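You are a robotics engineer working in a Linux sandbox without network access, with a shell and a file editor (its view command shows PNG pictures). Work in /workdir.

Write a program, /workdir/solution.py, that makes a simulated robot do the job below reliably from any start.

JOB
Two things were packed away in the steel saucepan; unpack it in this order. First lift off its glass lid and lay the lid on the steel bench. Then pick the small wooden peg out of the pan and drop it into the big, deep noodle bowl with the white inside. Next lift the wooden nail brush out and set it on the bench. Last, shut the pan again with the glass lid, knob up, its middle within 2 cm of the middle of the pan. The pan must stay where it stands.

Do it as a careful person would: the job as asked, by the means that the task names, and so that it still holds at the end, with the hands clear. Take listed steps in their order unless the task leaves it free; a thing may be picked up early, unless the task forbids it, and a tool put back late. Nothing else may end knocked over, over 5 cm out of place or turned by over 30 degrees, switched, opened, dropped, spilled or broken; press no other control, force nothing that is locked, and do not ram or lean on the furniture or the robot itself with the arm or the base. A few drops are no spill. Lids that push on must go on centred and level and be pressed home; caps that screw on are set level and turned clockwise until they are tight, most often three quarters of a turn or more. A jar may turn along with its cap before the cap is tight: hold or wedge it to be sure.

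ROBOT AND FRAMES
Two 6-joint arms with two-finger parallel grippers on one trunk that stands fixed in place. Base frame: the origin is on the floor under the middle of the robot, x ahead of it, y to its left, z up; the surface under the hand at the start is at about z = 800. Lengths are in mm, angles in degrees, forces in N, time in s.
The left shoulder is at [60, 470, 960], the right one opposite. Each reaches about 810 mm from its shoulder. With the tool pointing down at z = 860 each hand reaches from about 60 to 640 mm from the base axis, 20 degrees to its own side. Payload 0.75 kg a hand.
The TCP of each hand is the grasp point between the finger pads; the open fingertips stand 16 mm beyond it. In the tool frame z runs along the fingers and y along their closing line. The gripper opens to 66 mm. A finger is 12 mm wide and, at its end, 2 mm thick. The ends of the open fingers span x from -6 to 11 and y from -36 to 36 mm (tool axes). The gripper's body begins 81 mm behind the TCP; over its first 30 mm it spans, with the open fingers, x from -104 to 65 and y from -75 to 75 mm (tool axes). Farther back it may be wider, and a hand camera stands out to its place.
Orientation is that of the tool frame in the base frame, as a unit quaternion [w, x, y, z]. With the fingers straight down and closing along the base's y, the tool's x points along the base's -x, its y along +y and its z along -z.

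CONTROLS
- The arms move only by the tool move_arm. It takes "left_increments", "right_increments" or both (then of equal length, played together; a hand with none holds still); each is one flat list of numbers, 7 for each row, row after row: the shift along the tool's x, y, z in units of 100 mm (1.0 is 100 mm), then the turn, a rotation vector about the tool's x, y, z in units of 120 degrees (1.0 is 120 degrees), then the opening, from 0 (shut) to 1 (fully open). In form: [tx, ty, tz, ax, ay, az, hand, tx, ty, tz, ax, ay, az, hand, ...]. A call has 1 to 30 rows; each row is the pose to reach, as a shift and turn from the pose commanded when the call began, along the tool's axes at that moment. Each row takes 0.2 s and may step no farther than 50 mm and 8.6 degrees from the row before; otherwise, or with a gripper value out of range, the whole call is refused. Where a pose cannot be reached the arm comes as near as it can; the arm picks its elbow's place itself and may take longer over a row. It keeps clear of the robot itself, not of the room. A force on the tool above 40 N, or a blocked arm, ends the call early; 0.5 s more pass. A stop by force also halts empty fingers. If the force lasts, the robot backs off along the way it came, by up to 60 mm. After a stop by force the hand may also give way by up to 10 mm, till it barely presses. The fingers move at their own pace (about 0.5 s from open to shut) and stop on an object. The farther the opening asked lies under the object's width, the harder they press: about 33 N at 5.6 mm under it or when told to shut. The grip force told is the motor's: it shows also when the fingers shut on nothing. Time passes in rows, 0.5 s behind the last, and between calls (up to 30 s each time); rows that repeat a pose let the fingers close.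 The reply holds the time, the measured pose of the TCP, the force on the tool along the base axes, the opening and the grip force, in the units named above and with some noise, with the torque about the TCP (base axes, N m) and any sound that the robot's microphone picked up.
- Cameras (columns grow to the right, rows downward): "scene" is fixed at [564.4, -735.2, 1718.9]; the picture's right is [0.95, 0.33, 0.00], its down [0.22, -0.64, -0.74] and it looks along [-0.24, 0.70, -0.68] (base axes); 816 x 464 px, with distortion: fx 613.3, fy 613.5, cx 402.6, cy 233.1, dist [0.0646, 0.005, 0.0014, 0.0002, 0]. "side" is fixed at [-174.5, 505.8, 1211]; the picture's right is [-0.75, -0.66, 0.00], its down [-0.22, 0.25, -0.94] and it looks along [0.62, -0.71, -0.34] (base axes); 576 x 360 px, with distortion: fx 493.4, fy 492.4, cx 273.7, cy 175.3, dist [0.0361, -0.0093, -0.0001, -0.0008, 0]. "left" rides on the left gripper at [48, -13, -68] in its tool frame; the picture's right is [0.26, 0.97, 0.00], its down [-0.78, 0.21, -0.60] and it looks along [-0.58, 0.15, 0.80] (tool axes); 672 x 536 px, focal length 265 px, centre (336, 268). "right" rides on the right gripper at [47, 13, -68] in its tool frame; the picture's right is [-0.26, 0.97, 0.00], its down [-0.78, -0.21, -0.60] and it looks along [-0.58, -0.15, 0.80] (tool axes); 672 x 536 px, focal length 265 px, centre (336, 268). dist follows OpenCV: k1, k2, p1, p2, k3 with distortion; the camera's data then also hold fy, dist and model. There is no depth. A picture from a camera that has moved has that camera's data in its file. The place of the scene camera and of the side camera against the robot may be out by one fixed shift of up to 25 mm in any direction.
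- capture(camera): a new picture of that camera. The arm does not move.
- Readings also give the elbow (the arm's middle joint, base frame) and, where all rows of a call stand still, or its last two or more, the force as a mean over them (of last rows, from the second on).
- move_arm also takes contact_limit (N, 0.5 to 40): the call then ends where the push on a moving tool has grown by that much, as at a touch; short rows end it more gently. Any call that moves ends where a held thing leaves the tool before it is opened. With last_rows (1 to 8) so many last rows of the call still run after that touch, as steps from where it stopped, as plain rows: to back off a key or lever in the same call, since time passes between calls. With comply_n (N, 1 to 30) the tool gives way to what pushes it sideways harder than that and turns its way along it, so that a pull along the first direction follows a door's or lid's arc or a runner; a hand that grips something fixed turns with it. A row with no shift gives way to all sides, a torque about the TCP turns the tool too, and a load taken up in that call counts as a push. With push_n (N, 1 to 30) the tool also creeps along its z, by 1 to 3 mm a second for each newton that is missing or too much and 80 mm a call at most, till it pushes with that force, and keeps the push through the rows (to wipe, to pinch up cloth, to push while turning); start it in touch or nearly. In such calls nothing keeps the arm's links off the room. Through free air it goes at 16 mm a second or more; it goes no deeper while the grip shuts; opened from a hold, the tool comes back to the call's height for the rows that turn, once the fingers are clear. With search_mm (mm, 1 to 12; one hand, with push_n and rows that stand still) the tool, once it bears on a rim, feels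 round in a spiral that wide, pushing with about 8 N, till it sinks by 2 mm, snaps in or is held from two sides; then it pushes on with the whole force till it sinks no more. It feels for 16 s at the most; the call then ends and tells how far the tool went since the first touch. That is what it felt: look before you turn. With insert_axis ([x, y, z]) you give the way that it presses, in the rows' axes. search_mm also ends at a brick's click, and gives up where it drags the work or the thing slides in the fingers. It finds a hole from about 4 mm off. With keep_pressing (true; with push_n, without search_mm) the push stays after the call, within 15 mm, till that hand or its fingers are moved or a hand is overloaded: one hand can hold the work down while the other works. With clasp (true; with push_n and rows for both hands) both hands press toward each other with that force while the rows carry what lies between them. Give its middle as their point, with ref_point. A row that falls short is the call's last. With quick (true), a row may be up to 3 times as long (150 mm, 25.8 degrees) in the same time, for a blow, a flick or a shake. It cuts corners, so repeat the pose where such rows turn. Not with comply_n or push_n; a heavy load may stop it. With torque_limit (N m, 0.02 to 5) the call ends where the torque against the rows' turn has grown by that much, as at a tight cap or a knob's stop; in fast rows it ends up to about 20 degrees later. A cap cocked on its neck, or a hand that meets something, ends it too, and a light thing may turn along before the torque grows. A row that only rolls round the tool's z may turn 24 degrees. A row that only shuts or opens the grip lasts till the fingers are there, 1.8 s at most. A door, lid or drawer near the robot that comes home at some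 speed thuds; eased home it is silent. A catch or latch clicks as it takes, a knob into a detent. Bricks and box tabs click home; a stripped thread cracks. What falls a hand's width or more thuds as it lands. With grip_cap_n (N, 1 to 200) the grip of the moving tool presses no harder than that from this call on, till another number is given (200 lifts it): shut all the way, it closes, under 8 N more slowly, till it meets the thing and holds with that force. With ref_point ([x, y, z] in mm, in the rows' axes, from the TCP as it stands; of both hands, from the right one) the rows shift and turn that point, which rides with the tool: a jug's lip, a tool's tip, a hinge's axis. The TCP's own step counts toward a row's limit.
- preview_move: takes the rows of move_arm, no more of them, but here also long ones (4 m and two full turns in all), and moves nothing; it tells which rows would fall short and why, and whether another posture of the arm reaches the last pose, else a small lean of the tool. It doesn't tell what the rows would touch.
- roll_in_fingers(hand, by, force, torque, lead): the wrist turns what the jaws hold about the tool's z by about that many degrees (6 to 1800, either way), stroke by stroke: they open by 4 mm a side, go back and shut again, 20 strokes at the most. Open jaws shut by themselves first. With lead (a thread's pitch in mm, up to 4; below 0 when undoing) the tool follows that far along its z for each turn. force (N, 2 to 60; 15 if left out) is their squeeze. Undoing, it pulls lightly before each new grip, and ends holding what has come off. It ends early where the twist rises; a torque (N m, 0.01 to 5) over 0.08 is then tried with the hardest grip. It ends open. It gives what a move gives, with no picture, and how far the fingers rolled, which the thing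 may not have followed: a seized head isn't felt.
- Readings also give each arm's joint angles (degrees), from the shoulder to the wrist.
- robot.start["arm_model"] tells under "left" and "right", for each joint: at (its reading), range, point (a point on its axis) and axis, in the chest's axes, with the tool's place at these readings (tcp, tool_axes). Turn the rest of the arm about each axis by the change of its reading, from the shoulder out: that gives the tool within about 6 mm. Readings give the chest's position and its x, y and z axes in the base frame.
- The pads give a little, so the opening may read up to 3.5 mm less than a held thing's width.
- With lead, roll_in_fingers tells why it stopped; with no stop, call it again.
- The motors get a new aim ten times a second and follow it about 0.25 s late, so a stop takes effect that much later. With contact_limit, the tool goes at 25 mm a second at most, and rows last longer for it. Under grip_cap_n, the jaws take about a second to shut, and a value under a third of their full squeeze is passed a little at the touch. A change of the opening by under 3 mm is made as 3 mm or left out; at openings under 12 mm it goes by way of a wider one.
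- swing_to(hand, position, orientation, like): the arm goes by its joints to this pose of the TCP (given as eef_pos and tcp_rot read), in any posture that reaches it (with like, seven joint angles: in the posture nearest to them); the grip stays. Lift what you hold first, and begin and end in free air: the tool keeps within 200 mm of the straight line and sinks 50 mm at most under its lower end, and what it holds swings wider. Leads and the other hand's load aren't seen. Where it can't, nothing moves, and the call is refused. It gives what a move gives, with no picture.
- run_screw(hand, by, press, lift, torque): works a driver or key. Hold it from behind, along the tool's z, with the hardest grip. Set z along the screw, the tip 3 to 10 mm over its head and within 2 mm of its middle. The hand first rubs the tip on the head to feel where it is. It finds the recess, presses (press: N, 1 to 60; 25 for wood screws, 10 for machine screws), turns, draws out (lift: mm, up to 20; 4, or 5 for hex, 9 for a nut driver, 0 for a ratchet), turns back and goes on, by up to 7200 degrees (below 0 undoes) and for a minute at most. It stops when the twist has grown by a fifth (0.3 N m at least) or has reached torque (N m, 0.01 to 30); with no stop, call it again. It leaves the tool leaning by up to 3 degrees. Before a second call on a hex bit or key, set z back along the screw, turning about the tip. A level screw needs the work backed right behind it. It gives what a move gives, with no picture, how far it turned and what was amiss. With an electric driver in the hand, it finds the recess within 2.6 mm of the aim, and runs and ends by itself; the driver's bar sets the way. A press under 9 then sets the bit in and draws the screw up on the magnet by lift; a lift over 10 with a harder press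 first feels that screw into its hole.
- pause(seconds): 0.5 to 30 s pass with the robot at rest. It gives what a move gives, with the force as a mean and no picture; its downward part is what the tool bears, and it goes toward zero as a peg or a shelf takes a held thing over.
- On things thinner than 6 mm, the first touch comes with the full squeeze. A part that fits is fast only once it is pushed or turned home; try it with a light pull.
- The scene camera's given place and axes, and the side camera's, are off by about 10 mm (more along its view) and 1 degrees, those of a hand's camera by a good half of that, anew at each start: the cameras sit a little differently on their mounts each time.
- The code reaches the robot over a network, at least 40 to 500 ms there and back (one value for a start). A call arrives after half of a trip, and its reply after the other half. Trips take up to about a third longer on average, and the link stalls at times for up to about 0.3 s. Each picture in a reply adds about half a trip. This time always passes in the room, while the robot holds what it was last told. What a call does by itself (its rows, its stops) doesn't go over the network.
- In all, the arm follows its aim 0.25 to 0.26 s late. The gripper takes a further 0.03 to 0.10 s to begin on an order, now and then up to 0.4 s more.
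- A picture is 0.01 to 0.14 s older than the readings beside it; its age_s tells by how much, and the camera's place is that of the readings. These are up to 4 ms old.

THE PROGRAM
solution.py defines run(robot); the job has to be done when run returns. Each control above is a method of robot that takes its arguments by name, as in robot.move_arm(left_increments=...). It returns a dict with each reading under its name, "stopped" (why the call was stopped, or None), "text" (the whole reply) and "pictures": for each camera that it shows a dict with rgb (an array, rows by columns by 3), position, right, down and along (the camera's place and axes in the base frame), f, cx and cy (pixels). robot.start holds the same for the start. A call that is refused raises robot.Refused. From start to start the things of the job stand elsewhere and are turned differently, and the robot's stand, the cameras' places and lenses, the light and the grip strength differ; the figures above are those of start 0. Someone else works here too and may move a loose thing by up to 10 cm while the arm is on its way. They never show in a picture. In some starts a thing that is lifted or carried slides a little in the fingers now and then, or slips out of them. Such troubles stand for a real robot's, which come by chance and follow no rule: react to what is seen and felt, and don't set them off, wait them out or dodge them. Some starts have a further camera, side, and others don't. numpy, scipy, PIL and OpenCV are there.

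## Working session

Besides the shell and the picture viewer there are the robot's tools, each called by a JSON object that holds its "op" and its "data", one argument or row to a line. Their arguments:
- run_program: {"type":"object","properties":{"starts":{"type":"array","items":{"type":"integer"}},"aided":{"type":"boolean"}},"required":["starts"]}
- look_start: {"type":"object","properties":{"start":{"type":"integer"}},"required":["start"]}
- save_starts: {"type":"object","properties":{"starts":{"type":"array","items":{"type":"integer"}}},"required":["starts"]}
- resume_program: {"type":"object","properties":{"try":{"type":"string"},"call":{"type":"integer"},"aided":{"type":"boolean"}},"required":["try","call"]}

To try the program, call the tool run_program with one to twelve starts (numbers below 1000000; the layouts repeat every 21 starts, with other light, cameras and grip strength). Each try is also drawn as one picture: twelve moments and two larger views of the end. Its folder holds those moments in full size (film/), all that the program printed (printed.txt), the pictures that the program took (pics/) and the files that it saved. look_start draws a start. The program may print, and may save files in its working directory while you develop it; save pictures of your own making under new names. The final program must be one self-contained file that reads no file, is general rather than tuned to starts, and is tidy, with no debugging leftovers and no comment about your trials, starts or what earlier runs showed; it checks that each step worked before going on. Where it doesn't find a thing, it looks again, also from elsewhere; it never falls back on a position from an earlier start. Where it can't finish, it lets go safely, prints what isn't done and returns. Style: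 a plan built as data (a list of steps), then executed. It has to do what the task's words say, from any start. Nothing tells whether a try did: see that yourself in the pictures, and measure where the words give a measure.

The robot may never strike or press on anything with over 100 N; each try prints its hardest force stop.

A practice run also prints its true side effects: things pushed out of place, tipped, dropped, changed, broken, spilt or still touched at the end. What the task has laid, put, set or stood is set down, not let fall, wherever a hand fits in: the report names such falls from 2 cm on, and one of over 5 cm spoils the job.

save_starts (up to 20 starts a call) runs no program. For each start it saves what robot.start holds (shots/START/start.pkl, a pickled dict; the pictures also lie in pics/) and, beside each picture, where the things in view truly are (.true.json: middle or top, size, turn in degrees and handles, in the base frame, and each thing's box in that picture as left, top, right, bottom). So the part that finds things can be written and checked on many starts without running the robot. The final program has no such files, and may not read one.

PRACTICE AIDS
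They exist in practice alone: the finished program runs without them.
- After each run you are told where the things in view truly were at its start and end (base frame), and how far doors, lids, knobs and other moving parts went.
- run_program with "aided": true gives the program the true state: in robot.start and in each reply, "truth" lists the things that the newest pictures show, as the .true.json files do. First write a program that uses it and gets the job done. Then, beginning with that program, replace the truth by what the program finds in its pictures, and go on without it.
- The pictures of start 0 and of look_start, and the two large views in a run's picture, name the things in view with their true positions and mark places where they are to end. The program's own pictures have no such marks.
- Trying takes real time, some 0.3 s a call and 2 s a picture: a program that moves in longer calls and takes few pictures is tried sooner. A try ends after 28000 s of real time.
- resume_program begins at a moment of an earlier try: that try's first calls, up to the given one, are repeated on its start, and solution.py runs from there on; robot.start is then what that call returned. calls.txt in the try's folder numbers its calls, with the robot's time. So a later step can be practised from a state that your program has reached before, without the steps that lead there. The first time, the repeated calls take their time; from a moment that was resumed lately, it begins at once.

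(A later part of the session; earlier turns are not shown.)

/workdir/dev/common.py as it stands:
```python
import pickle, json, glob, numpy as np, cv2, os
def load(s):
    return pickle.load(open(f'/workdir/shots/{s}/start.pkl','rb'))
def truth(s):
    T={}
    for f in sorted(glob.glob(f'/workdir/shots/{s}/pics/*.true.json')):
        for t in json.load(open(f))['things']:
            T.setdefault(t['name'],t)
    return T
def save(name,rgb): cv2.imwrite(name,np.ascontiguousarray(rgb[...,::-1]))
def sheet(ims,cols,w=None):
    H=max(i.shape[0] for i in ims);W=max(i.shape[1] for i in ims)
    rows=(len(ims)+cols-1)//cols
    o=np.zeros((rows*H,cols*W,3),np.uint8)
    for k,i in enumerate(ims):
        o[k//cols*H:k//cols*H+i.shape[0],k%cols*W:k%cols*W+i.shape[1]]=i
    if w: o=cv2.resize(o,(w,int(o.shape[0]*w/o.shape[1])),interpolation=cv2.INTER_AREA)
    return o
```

View /workdir/v/a.png

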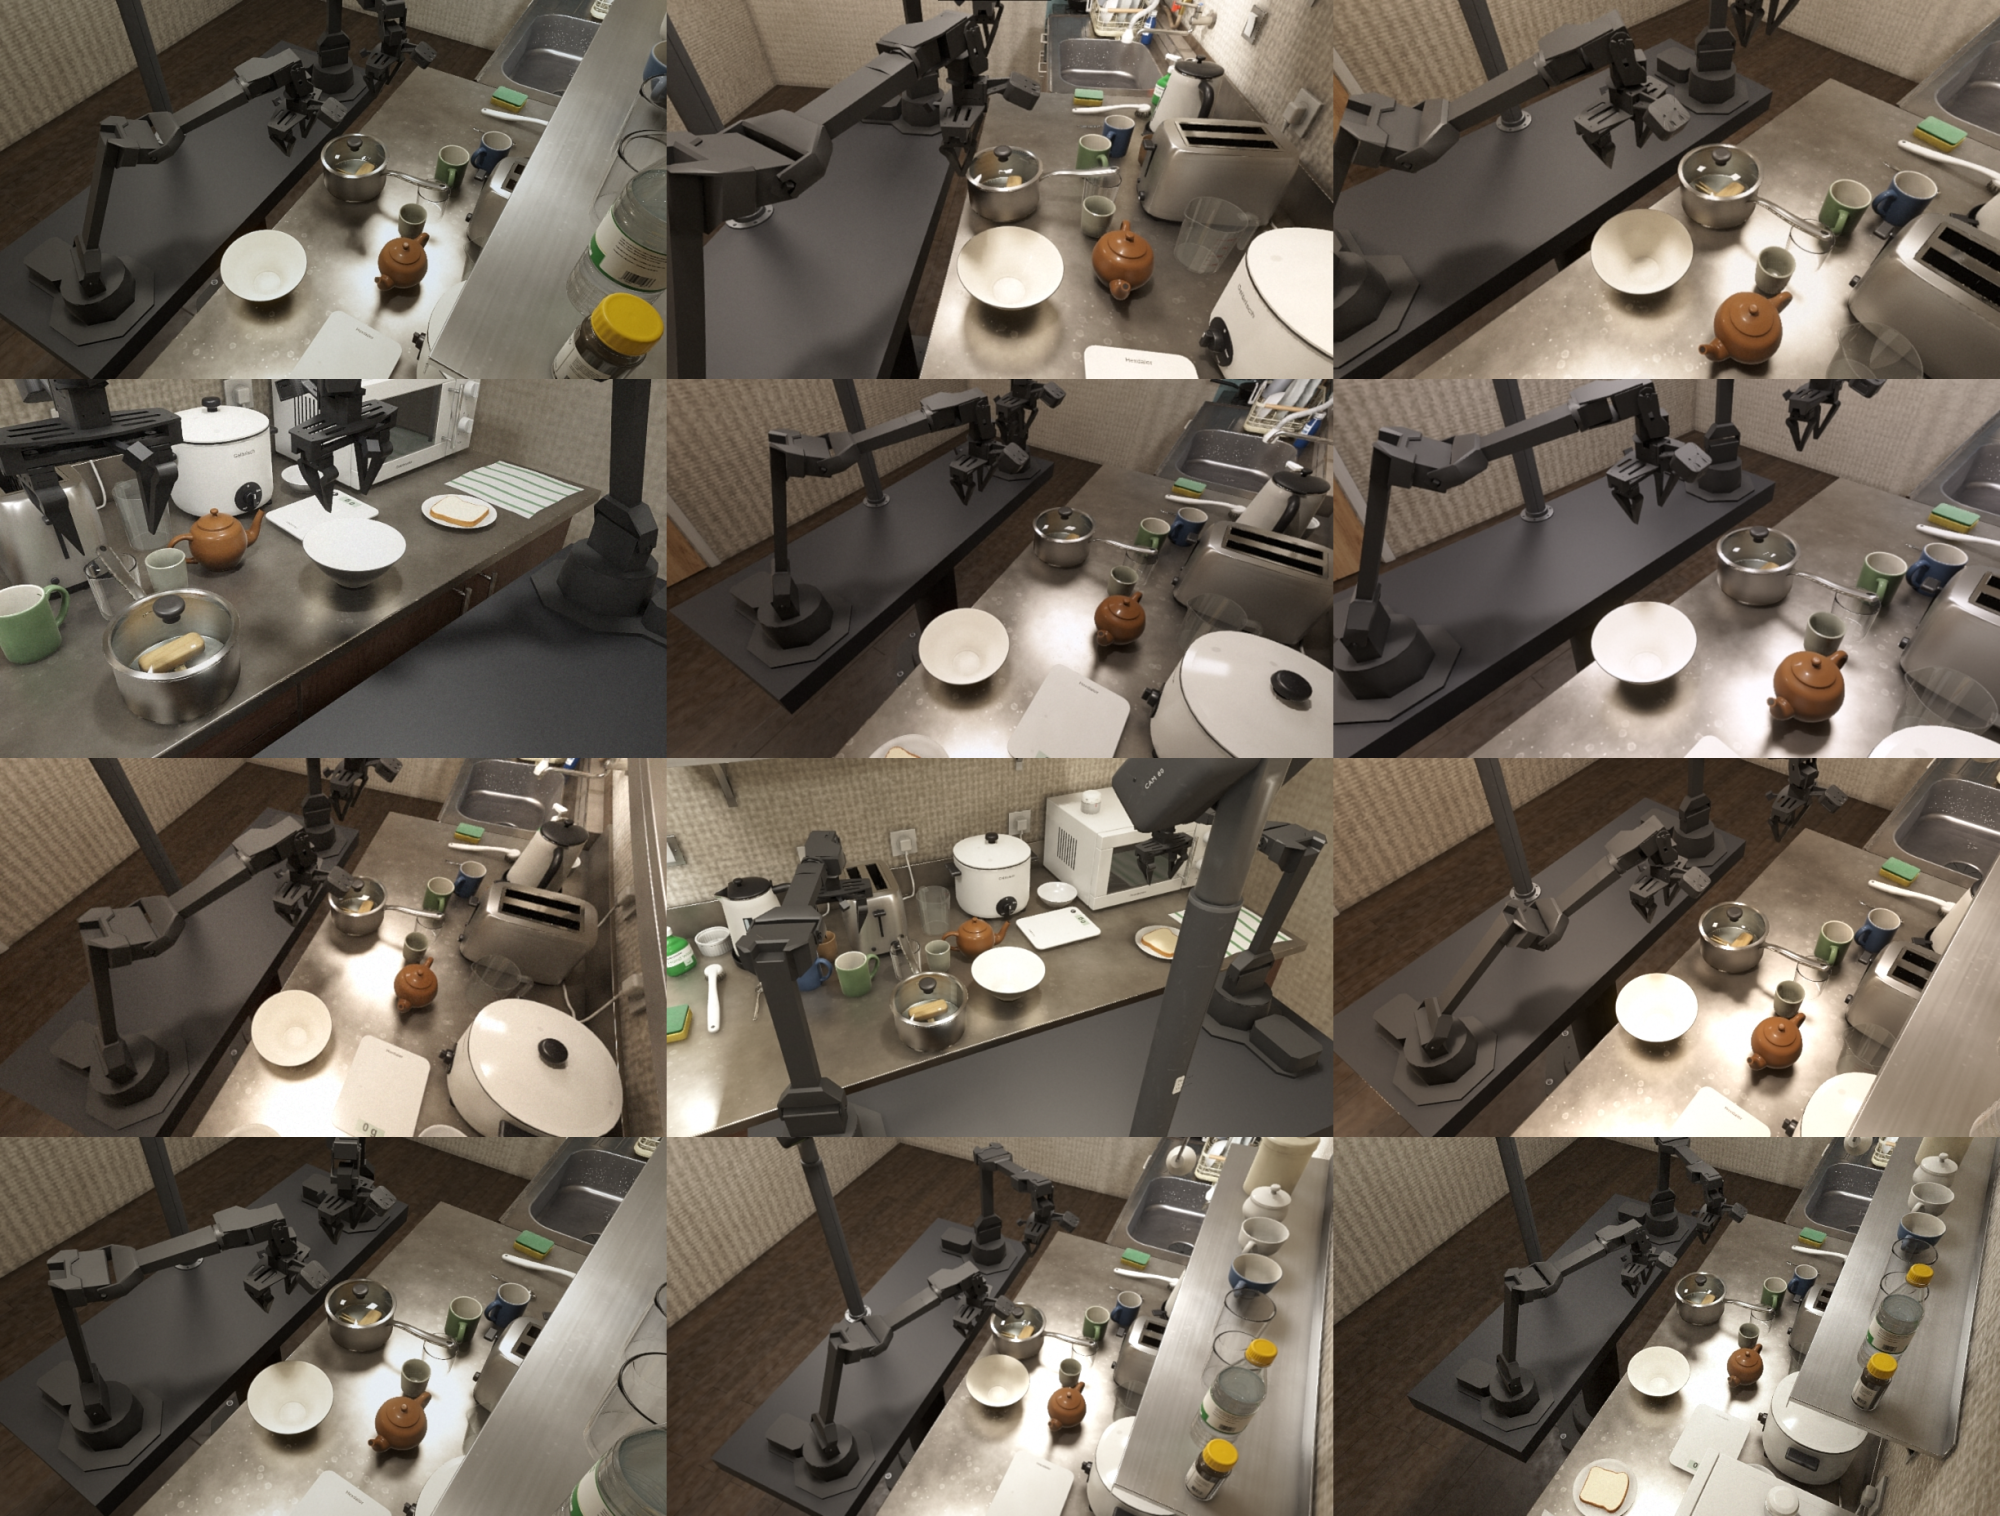

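View /workdir/v/b.png

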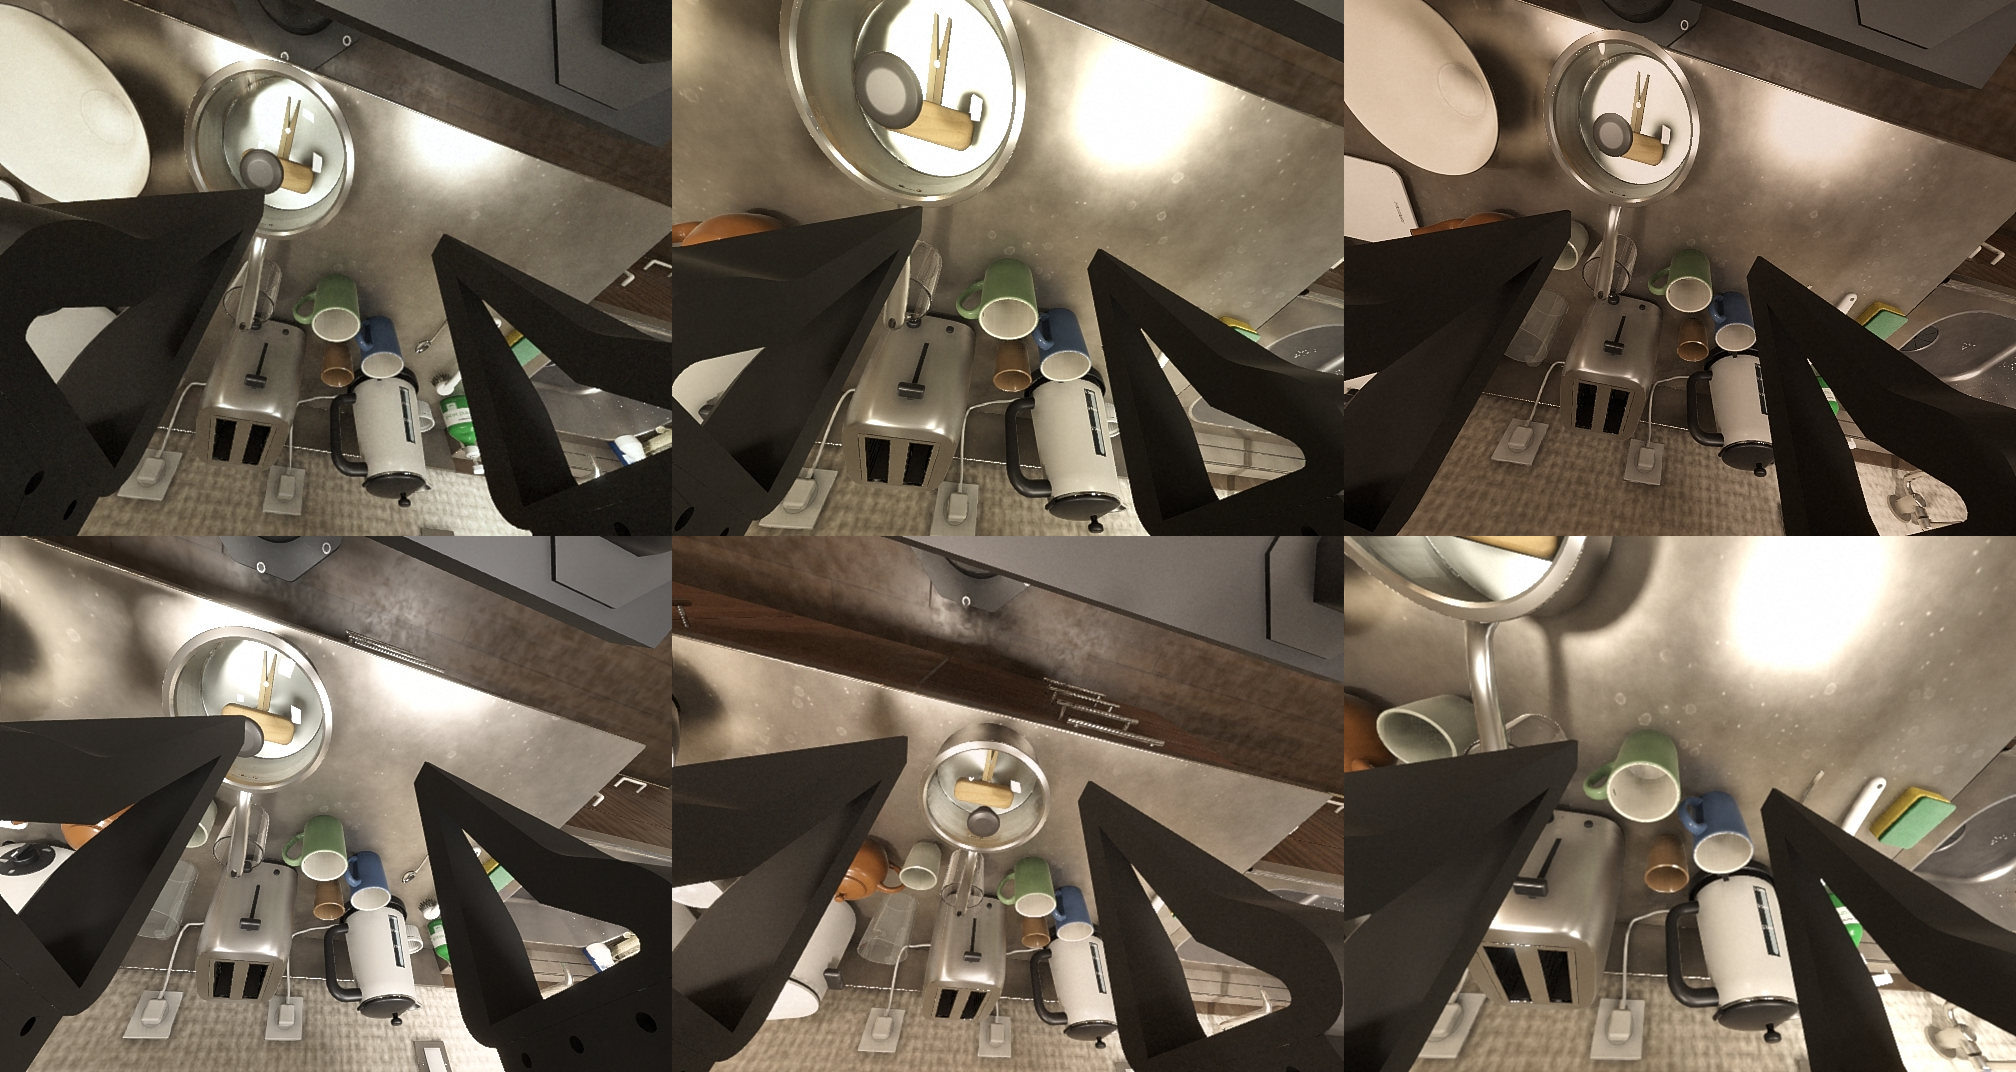

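```bash
cd /workdir; cat > dev/probe_head.py <<'E'
import numpy as np, pickle, time
from scipy.spatial.transform import Rotation as Rot
DOWN=np.diag([-1.,1,-1])
def Rz(a): return Rot.from_euler('z',a,degrees=True).as_matrix()
def Ry(a): return Rot.from_euler('y',a,degrees=True).as_matrix()
def Rx(a): return Rot.from_euler('x',a,degrees=True).as_matrix()
class P:
    def __init__(s,robot):
        s.r=robot; s.last=dict(robot.start); s.log=[('start',{},robot.start)]; s.open={h:min(1,robot.start[h+'_finger_gap']/66) for h in('left','right')}
    def call(s,name,**k):
        r=getattr(s.r,name)(**k); s.log.append((name,k,r)); s.last.update(r); return r
    def pose(s,h):
        q=s.last[h+'_tcp_rot']; return np.array(s.last[h+'_eef_pos']),Rot.from_quat([q[1],q[2],q[3],q[0]]).as_matrix()
    def show(s,h,tag=''):
        L=s.last;p,R=s.pose(h)
        print(tag,'t',L['time'],'p',p,'rv',np.round(Rot.from_matrix(R@DOWN.T).as_rotvec(degrees=True),1),'F',L[h+'_ft_force'],'gap',L[h+'_finger_gap'],L[h+'_grip_force'],L['stopped'],list(L.get('pictures',{})))
    def move(s,h,p=None,R=None,o=None,step=30,hold=1,**k):
        p0,R0=s.pose(h)
        if p is None:p=p0
        if R is None:R=R0
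        if o is not None:s.open[h]=o
        d=R0.T@(np.array(p)-p0); w=Rot.from_matrix(R0.T@R).as_rotvec(degrees=True)
        n=int(min(30-hold,max(1,np.ceil(np.linalg.norm(d)/step),np.ceil(np.linalg.norm(w)/7))))
        rows=[]
        for i in list(range(1,n+1))+[n]*hold: rows+=[*(d*i/n/100),*(w*i/n/120),s.open[h]]
        r=s.call('move_arm',**{h+'_increments':[float(x) for x in rows]},**k)
        s.show(h,'-> %s'%np.round(p,1)); return r
    def cap(s,c): return s.call('capture',camera=c)
    def save(s): pickle.dump(s.log,open('log.pkl','wb'))
    def truth(s,n):
        for _,_,r in s.log[::-1]:
            t=r.get('truth')
            if t:
                if isinstance(t,dict): t=t['things']
                for x in t:
                    if x['name']==n: return x
E
cat dev/probe_head.py > solution.py; cat >> solution.py <<'E'
def run(robot):
    s=P(robot)
    print(type(robot.start['truth']), str(robot.start['truth'])[:300])
    k=np.array(s.truth('saucepan lid')['handles'][0])
    h='left'
    s.move('right',[330,-330,1100],DOWN)
    r=s.move(h,k+[0,0,150],DOWN); print(r['text']); print(r.keys())
    s.move(h,k+[0,0,150],DOWN)
    r=s.cap(h); print(r['text']); print(r.keys())
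    s.move(h,o=0.5,hold=3); s.cap(h)
    s.move(h,o=0,hold=3); s.cap(h)
    s.move(h,k+[0,0,80],DOWN,o=1); s.cap(h)
    s.move(h,k+[40,0,80],DOWN); s.cap(h)
    s.move(h,k+[40,60,80],DOWN); s.cap(h)
    s.move(h,k+[0,0,45],DOWN)
    s.move(h,k+[0,0,45],DOWN)
    s.move(h,k+[0,0,45],DOWN); s.cap(h); s.cap('scene'); s.cap('side')
    s.move(h,k+[0,0,100],Rz(-90)@DOWN); s.cap(h)
    s.move(h,k+[0,0,100],Rz(90)@DOWN); s.cap(h); s.cap('scene'); s.cap('side')
    s.move(h,k+[60,200,150],DOWN); s.cap(h)
    r=s.call('preview_move',left_increments=[0,-6,1,0,0,0,1]); print(r)
    s.save()
E
```

```text
(no output)
```

{"op": "run_program", "data": {
  "starts": [0],
  "aided": true
}}

```text
start 0: the program ran to its end; ended at 29 s after 29 calls; force stops 0; side effects: none; picture: runs/003_start0/film.png
truly, at the start (base frame, mm): saucepan lid middle [323.0, 150.0, 920.0], turned 0.0 degrees; steel bench top [420.0, -50.0, 800.0], turned -90.0 degrees; bag peg middle [300.0, 154.0, 813.0], turned -90.0 degrees; noodle bowl middle [359.0, -77.0, 842.0], turned 8.0 degrees; nail brush middle [351.0, 150.0, 828.0], turned -90.0 degrees; saucepan middle [409.0, 150.0, 858.0], turned 0.0 degrees; bag peg's sprung half middle [305.0, 146.0, 813.0], turned to -0.0 degrees (shut 0.0, open 15.0); teapot lid middle [570.0, -58.0, 903.0], turned 80.0 degrees; handleless tea cup middle [535.0, 65.0, 839.0], turned -90.0 degrees; teapot middle [570.0, -60.0, 847.0], turned 80.0 degrees; mug middle [550.0, 275.0, 847.0], turned -70.0 degrees; tumbler middle [550.0, 150.0, 846.0], turned -90.0 degrees
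truly, at the end (base frame, mm): saucepan lid middle [323.0, 150.0, 920.0], turned 0.0 degrees; steel bench top [420.0, -50.0, 800.0], turned -90.0 degrees; bag peg middle [300.0, 154.0, 813.0], turned -90.0 degrees; noodle bowl middle [359.0, -77.0, 842.0], turned 8.0 degrees; nail brush middle [351.0, 150.0, 828.0], turned -90.0 degrees; saucepan middle [409.0, 150.0, 858.0], turned 0.0 degrees; mug middle [550.0, 275.0, 847.0], turned -70.0 degrees; mug middle [610.0, 390.0, 847.0], turned -120.0 degrees; bag peg's sprung half middle [305.0, 146.0, 813.0], turned to -0.0 degrees (shut 0.0, open 15.0); tumbler middle [550.0, 150.0, 846.0], turned -90.0 degrees; kitchen scale middle [575.0, -330.0, 809.0], turned 0.0 degrees; slice of bread middle [379.0, -580.0, 813.0]; bread plate middle [380.0, -580.0, 808.0], turned -90.0 degrees; teaspoon middle [590.0, 530.0, 807.0], turned -10.0 degrees; handleless tea cup middle [705.0, 345.0, 839.0], turned -90.0 degrees; handleless tea cup middle [535.0, 65.0, 839.0], turned -90.0 degrees
truly, parts that move: bag peg's sprung half turns from 0 (shut) to 15 (open) degrees: -0 at the start, -0 to -0 on the way, -0 at the end; rice cooker heat dial turns from 210 (shut) to 0 (open) degrees: 210 at the start, 210 to 210 on the way, 210 at the end; toaster browning dial turns from 0 (shut) to 250 (open) degrees: 100 at the start, 100 to 100 on the way, 100 at the end; toaster cancel button slides from 0 (shut) to 2 (open) mm: -0 at the start, -0 to -0 on the way, -0 at the end
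', 'truth': [{'name': 'saucepan lid', 'centre': [323.0, 150.0, 920.0], 'size': [180.0, 180.0, 58.0], 'yaw': 0.0, 'tilt': 3, 'foot_top_z': [885.0, 954.0], 'handles': [[321.0, 150.0, 943.0]]}, {'name': 'steel bench', 'top': [420.0, -50.0, 800.0], 'size': [1560.0, 340.0], 'yaw': -90.0}, {'name': 'bag peg', 'centre': [300.0, 154.0, 813.0], 'size': [7.0, 72.0, 10.0], 'yaw': -90.0, 'tilt': 3, 'foot_top_z': [806.0, 820.0]}, {'name': 'noodle bowl', 'centre': [359.0, -77.0, 842.0], 'size': [190.0, 187.0, 85.0], 'yaw': 8.0, 'tilt': 0, 'foot_top_z': [800.0, 885.0]}, {'name': 'nail brush', 'centre': [351.0, 150.0, 828.0], 'size': [95.0, 36.0, 34.0], 'yaw': -90.0, 'tilt': 3, 'foot_top_z': [810.0, 846.0]}, {'name': 'saucepan', 'centre': [409.0, 150.0, 858.0], 'size': [344.0, 178.0, 97.0], 'yaw': 0.0, 'tilt': 3, 'foot_top_z': [799.0, 917.0], 'handles': [[516.0, 150.0, 901.0]]}, {'name': 'mug', 'centre': [550.0, 275.0, 847.0], 'size': [116.0, 78.0, 95.0], 'yaw': -70.0, 'tilt': 0, 'foot_top_z': [800.0, 895.0], 'handles': [[568.0, 225.0, 855.0]]}, {'name': 'mug', 'centre': [610.0, 390.0, 847.0], 'size': [116.0, 78.0, 95.0], 'yaw': -120.0, 'tilt': 0, 'foot_top_z': [800.0, 895.0], 'handles': [[583.0, 344.0, 855.0]]}, {'name': "bag peg's sprung half", 'centre': [305.0, 146.0, 813.0], 'moves': 'turns', 'axis': [0.06, 0.0, -1.0], 'pivot': [302.0, 150.0, 813.0], 'now': -0.0, 'shut_open': [0.0, 15.0]}, {'name': 'tumbler', 'centre': [550.0, 150.0, 846.0], 'size': [80.0, 78.0, 92.0], 'yaw': -90.0, 'tilt': 0, 'foot_top_z': [800.0, 892.0]}, {'name': 'kitchen scale', 'centre': [575.0, -330.0, 809.0], 'size': [170.0, 220.0, 18.0], 'yaw': 0.0, 'tilt': 0, 'foot_top_z': [800.0, 818.0]}, {'name': 'slice of bread', 'centre': [379.0, -580.0, 813.0], 'corners': [[433.0, -622.0, 813.0], [413.0, -521.0, 813.0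], [319.0, -547.0, 813.0], [334.0, -632.0, 812.0]], 'top_z': 822.0}, {'name': 'bread plate', 'centre': [380.0, -580.0, 808.0], 'size': [170.0, 167.0, 17.0], 'yaw': -90.0, 'tilt': 0, 'foot_top_z': [800.0, 817.0]}, {'name': 'teaspoon', 'centre': [590.0, 530.0, 807.0], 'size': [140.0, 29.0, 14.0], 'yaw': -10.0, 'tilt': 0, 'foot_top_z': [800.0, 814.0], 'handles': [[571.0, 533.0, 807.0]]}, {'name': 'handleless tea cup', 'centre': [705.0, 345.0, 839.0], 'size': [67.0, 65.0, 78.0], 'yaw': -90.0, 'tilt': 0, 'foot_top_z': [800.0, 878.0]}, {'name': 'handleless tea cup', 'centre': [535.0, 65.0, 839.0], 'size': [67.0, 65.0, 78.0], 'yaw': -90.0, 'tilt': 0, 'foot_top_z': [800.0, 878.0]}], 'pictures': {}}
```

```bash
cd /workdir; ls -R runs/003_start0 | head -60; cut -c1-420 runs/003_start0/printed.txt; head -5 runs/003_start0/calls.txt | cut -c1-200
```

```text
runs/003_start0:
calls.txt
film
film.png
log.pkl
pics
printed.txt
solution.py

runs/003_start0/film:
00_0s.png
01_5s.png
02_5s.png
03_11s.png
04_11s.png
05_16s.png
06_16s.png
07_26s.png
08_26s.png
09_26s.png
10_26s.png
11_29s.png

runs/003_start0/pics:
000_left.json
000_left.png
000_right.json
000_right.png
000_scene.json
000_scene.png
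000_side.json
000_side.png
005_left.json
005_left.png
007_left.json
007_left.png
009_left.json
009_left.png
011_left.json
011_left.png
014_left.json
014_left.png
016_left.json
016_left.png
020_left.json
020_left.png
021_scene.json
021_scene.png
022_side.json
022_side.png
024_left.json
024_left.png
027_left.json
027_left.png
028_scene.json
028_scene.png
029_side.json
029_side.png
031_left.json
031_left.png
<class 'list'> [{'name': 'saucepan lid', 'centre': [323.0, 150.0, 920.0], 'size': [180.0, 180.0, 58.0], 'yaw': 0.0, 'tilt': 3, 'foot_top_z': [885.0, 954.0], 'handles': [[321.0, 150.0, 943.0]]}, {'name': 'steel bench', 'top': [420.0, -50.0, 800.0], 'size': [1560.0, 340.0], 'yaw': -90.0}, {'name': 'bag peg', 'centre
-> [ 330 -330 1100] t 2.8 p [ 333.8 -329.9 1097.4] rv [ 0.2  0.8 -0.2] F [13.8, 7.8, 7.9] gap 66.0 0.0 None []
-> [ 321.  150. 1093.] t 4.1 p [ 319.6  154.9 1094.6] rv [0.2 0.2 0.1] F [-8.6, 10.4, -6.6] gap 66.0 0.0 None []
time: 4.1
left_eef_pos: [319.6, 154.9, 1094.6]
left_tcp_rot: [-0.002, -0.001, 1.0, 0.002]
left_ft_force: [-8.6, 10.4, -6.6]
left_wrist_torque: [0.24, 0.2, -0.02]
left_finger_gap: 66.0
left_grip_force: 0.0
left_joint angles: [50.5, 10.6, 0.0, 69.8, 0.1, 99.9, 50.5]
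left_elbow: [132.2, 382.0, 1244.1]
right_eef_pos: [333.6, -330.1, 1097.3]
right_tcp_rot: [-0.007, 0.002, 1.0, 0.002]
right_ft_force: [13.3, 7.5, 6.7]
right_wrist_torque: [-0.04, -0.16, -0.04]
right_finger_gap: 66.0
right_grip_force: 0.1
right_joint angles: [26.6, -9.1, 0.0, 93.2, 0.7, 96.6, 26.9]
right_elbow: [70.0, -465.0, 1266.0]
left joints allow a turn about the tool's z of: [220.0, -120.0]
chest position: [0.1, 0.2, 959.9]
chest axes: [[1.0, 0.0, 0.0], [0.0, 1.0, 0.0], [0.0, 0.0, 1.0]]
dict_keys(['stopped', 'text', 'time', 'left_eef_pos', 'left_tcp_rot', 'left_ft_force', 'left_wrist_torque', 'left_finger_gap', 'left_grip_force', 'left_joint angles', 'left_elbow', 'right_eef_pos', 'right_tcp_rot', 'right_ft_force', 'right_wrist_torque', 'right_finger_gap', 'right_grip_force', 'right_joint angles', 'right_elbow', "left joints allow a turn about the tool's z of", 'chest position', 'chest axes', 'truth
-> [ 321.  150. 1093.] t 5.1 p [ 321.2  149.7 1092.4] rv [0.1 0.1 0.1] F [-11.8, 15.5, -9.3] gap 66.0 0.0 None []
taken
dict_keys(['stopped', 'text', 'taken', 'truth', 'pictures'])
-> [ 321.2  149.7 1092.4] t 6.7 p [ 321.4  149.3 1092.7] rv [0.  0.1 0.1] F [-9.7, 12.9, -8.5] gap 32.9 0.2 None []
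-> [ 321.4  149.3 1092.7] t 8.4 p [ 321.5  148.8 1092.7] rv [0.  0.  0.1] F [-6.2, 9.1, -4.8] gap 0.0 26.0 None []
-> [ 321.  150. 1023.] t 9.9 p [ 323.8  146.  1019.4] rv [-0.1 -0.1  0. ] F [8.1, -10.0, 5.6] gap 66.0 0.0 None []
-> [ 361.  150. 1023.] t 11.1 p [ 359.   149.6 1025.5] rv [-0.2 -0.1 -0.3] F [-14.5, 13.5, -8.7] gap 66.0 0.0 None []
-> [ 361.  210. 1023.] t 12.6 p [ 363.   208.2 1013.1] rv [ 0.9  1.3 -0.1] F [14.9, -14.4, 5.2] gap 66.0 0.1 None []
-> [321. 150. 988.] t 14.0 p [ 321.9  153.3 1002.9] rv [-1.3 -1.4  0.3] F [2.6, -2.0, 5.2] gap 66.0 0.1 None []
-> [321. 150. 988.] t 14.9 p [321.3 150.  987.8] rv [ 0.1 -0.3  0.1] F [-3.3, 5.3, 1.4] gap 66.0 0.0 None []
-> [321. 150. 988.] t 15.9 p [320.  148.9 987.6] rv [-0.2  0.1 -0.3] F [-6.2, 6.0, -0.2] gap 66.0 0.1 None []
-> [ 321.  150. 1043.] t 19.5 p [ 320.   148.9 1035.2] rv [  0.3   1.7 -89.5] F [-7.2, 7.6, -9.0] gap 66.0 0.1 None []
-> [ 321.  150. 1043.] t 25.6 p [ 322.9  148.3 1036.4] rv [ 0.6 -0.1 89.5] F [8.3, -9.5, -0.4] gap 66.0 0.0 None []
-> [ 381.  350. 1093.] t 29.1 p [ 378.7  353.1 1088.1] rv [-0.9  1.   0.2] F [0.9, -1.4, -8.6] gap 66.0 0.1 None []
{'stopped': None, 'text': 'left hand would fall short: row 1 (row 1: the arm is stretched; short by 291.0 mm and 0.0 degrees; no clear posture reaches the last pose from here)', 'left hand would fall short': 'row 1 (row 1: the arm is stretched; short by 291.0 mm and 0.0 degrees; no clear posture reaches the last pose from here)', 'truth': [{'name': 'saucepan lid', 'centre': [323.0, 150.0, 920.0], 'size': [180.0, 180.
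1 2.8 s move_arm
2 4.1 s move_arm
3 5.1 s move_arm
4 5.1 s capture
5 6.7 s move_arm
```

```bash
cd /workdir; cat >> dev/common.py <<'E'
def loadrun(r):
    d=sorted(glob.glob(f'/workdir/runs/{r}*'))[0]
    return pickle.load(open(d+'/log.pkl','rb'))
def shots(log,cam=None):
    out=[];st={}
    for i,(n,k,r) in enumerate(log):
        st={**st,**{a:b for a,b in r.items() if a!='pictures'}}
        for c,p in r.get('pictures',{}).items():
            if cam in(None,c): out.append((i,c,p,dict(st)))
    return out
E
python3 - <<'E'
import sys; sys.path.insert(0,'dev')
from common import *
L=loadrun('003')
S=shots(L,'left')
save('v/a.png',sheet([S[i][2]['rgb'] for i in [1,2,3,5,7,8]],3))
S=shots(L,'scene')+shots(L,'side')
save('v/b.png',sheet([S[i][2]['rgb'] for i in [1,2,4,5]],2))
E
```

```text
(no output)
```

View /workdir/v/a.png

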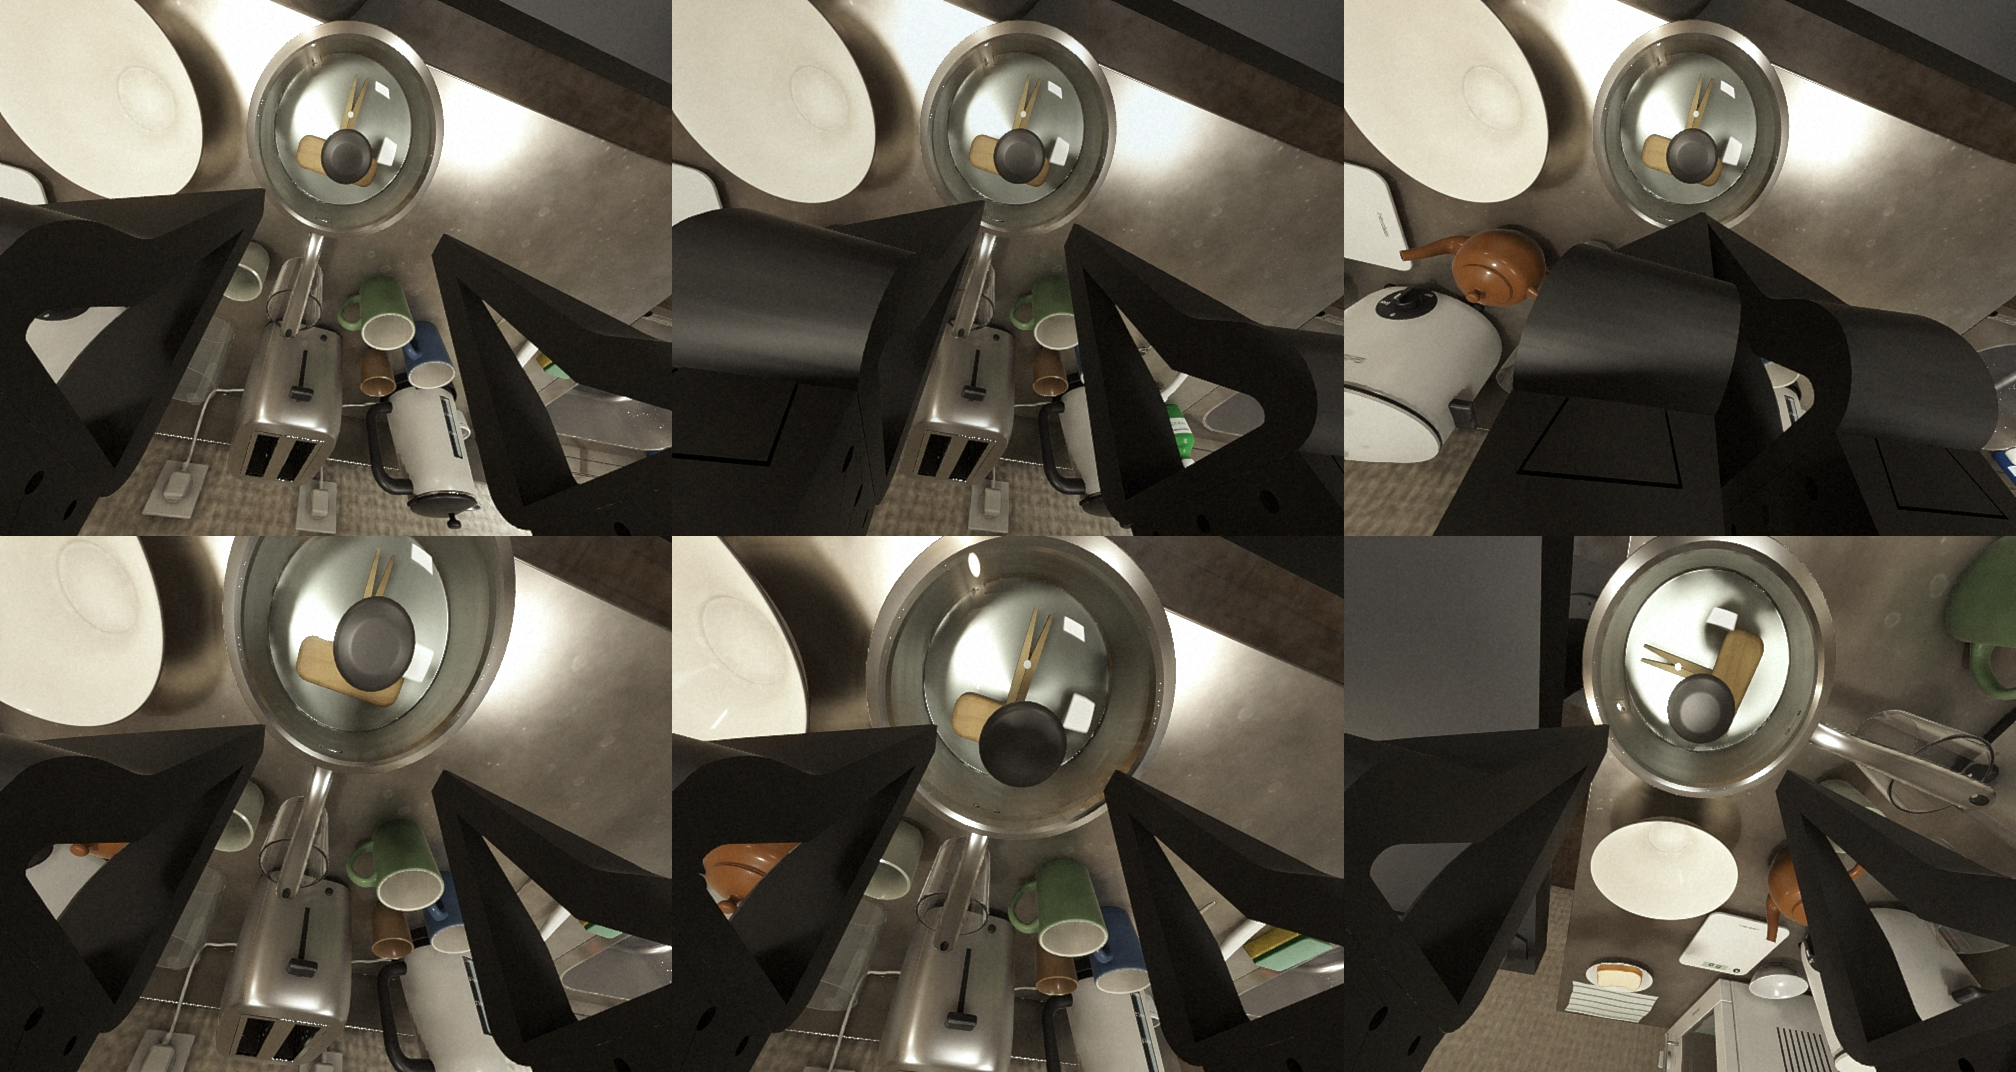

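View /workdir/v/b.png

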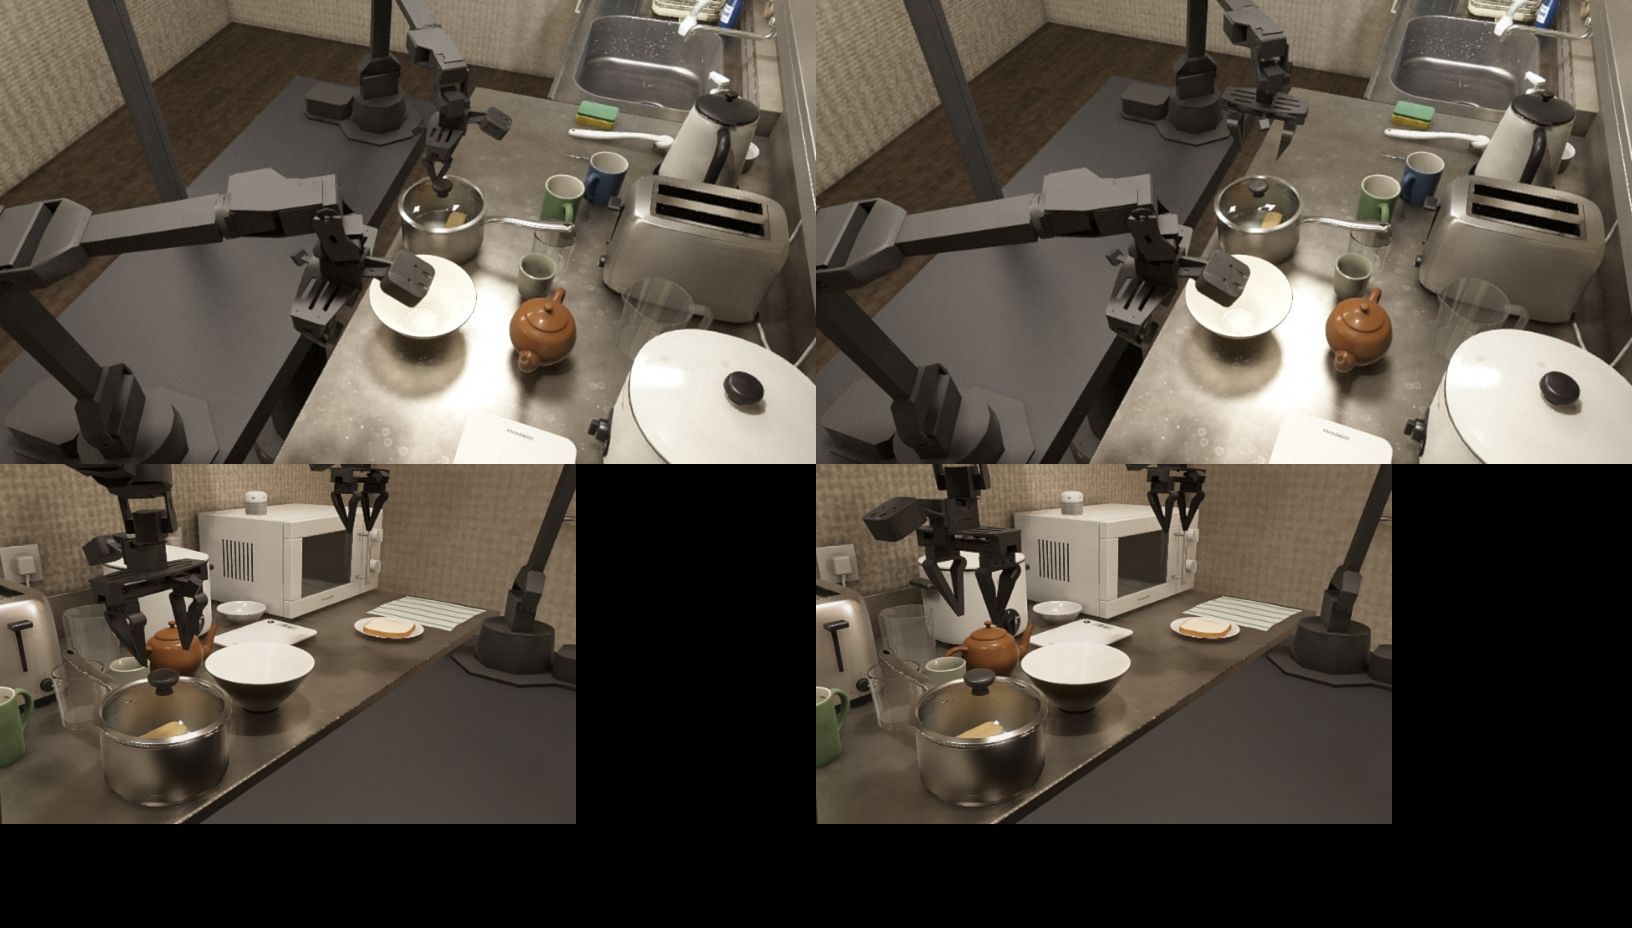

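```bash
cd /workdir; cat >> dev/common.py <<'E'
from scipy.spatial.transform import Rotation as Rot
def proj(p,X):
    R=np.array([p['right'],p['down'],p['along']]);c=(np.atleast_2d(X)-p['position'])@R.T
    x=c[:,:2]/c[:,2:]
    if 'dist' in p:
        k=p['dist'];r2=(x**2).sum(1,keepdims=True);x=x*(1+k[0]*r2+k[1]*r2**2)
    return x*[p['f'],p.get('fy',p['f'])]+[p['cx'],p['cy']]
def circ(c,r,tilt=0,n=90):
    a=np.linspace(0,2*np.pi,n);P=np.c_[np.cos(a),np.sin(a),0*a]*r
    return Rot.from_euler('y',-tilt,degrees=True).apply(P)+c
def poly(im,uv,col=(0,255,0),sc=1,closed=False):
    cv2.polylines(im,[np.round(np.clip((np.array(uv)+.5)*sc-.5,-9000,9000)*16).astype(np.int32)],closed,col,1,cv2.LINE_AA,4)
def qR(q): return Rot.from_quat([q[1],q[2],q[3],q[0]]).as_matrix()
E
python3 - <<'E'
import sys; sys.path.insert(0,'dev')
from common import *
L=loadrun('003')
S=shots(L,'left')
ims=[]
for i in [1,5,6,7,8,9]:
    p=S[i][2];st=S[i][3];im=p['rgb'].copy()
    for c,r,t in [([323.5,150,900],90,3.3),([321,150,947],21,3.3),([359,-77,885],94,0),([543,293,895],39,0),([535,65,878],33,0)]:
        poly(im,proj(p,circ(c,r,t)))
    poly(im,proj(p,[[264,150,816],[336,150,820]]),(255,0,0))
    R=qR(st['left_tcp_rot']);t=np.array(st['left_eef_pos'])
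    for y in(-34,34): poly(im,proj(p,np.array([[-6,y,16],[6,y,16]])@R.T+t),(255,255,0))
    print(np.round(R.T@(p['position']-t),1), np.round(np.array([p['right'],p['down'],p['along']])@R,3).ravel())
    ims.append(im[:400])
save('v/a.png',sheet(ims,3))
E
```

```text
[ 47.8 -12.9 -67.8] [ 0.254  0.967  0.    -0.777  0.204 -0.596 -0.576  0.151  0.803]
[ 48.  -12.6 -67.5] [ 0.256  0.967 -0.001 -0.777  0.205 -0.596 -0.576  0.153  0.803]
[ 48.1 -12.7 -67.7] [ 0.255  0.967 -0.001 -0.776  0.204 -0.596 -0.577  0.152  0.803]
[ 47.9 -12.9 -68. ] [ 0.255  0.967 -0.001 -0.777  0.204 -0.596 -0.576  0.152  0.803]
[ 47.3 -12.9 -67.6] [ 0.255  0.967  0.001 -0.776  0.205 -0.597 -0.577  0.151  0.802]
[ 47.7 -12.2 -68.1] [ 0.254  0.967 -0.    -0.776  0.203 -0.597 -0.578  0.152  0.802]
```

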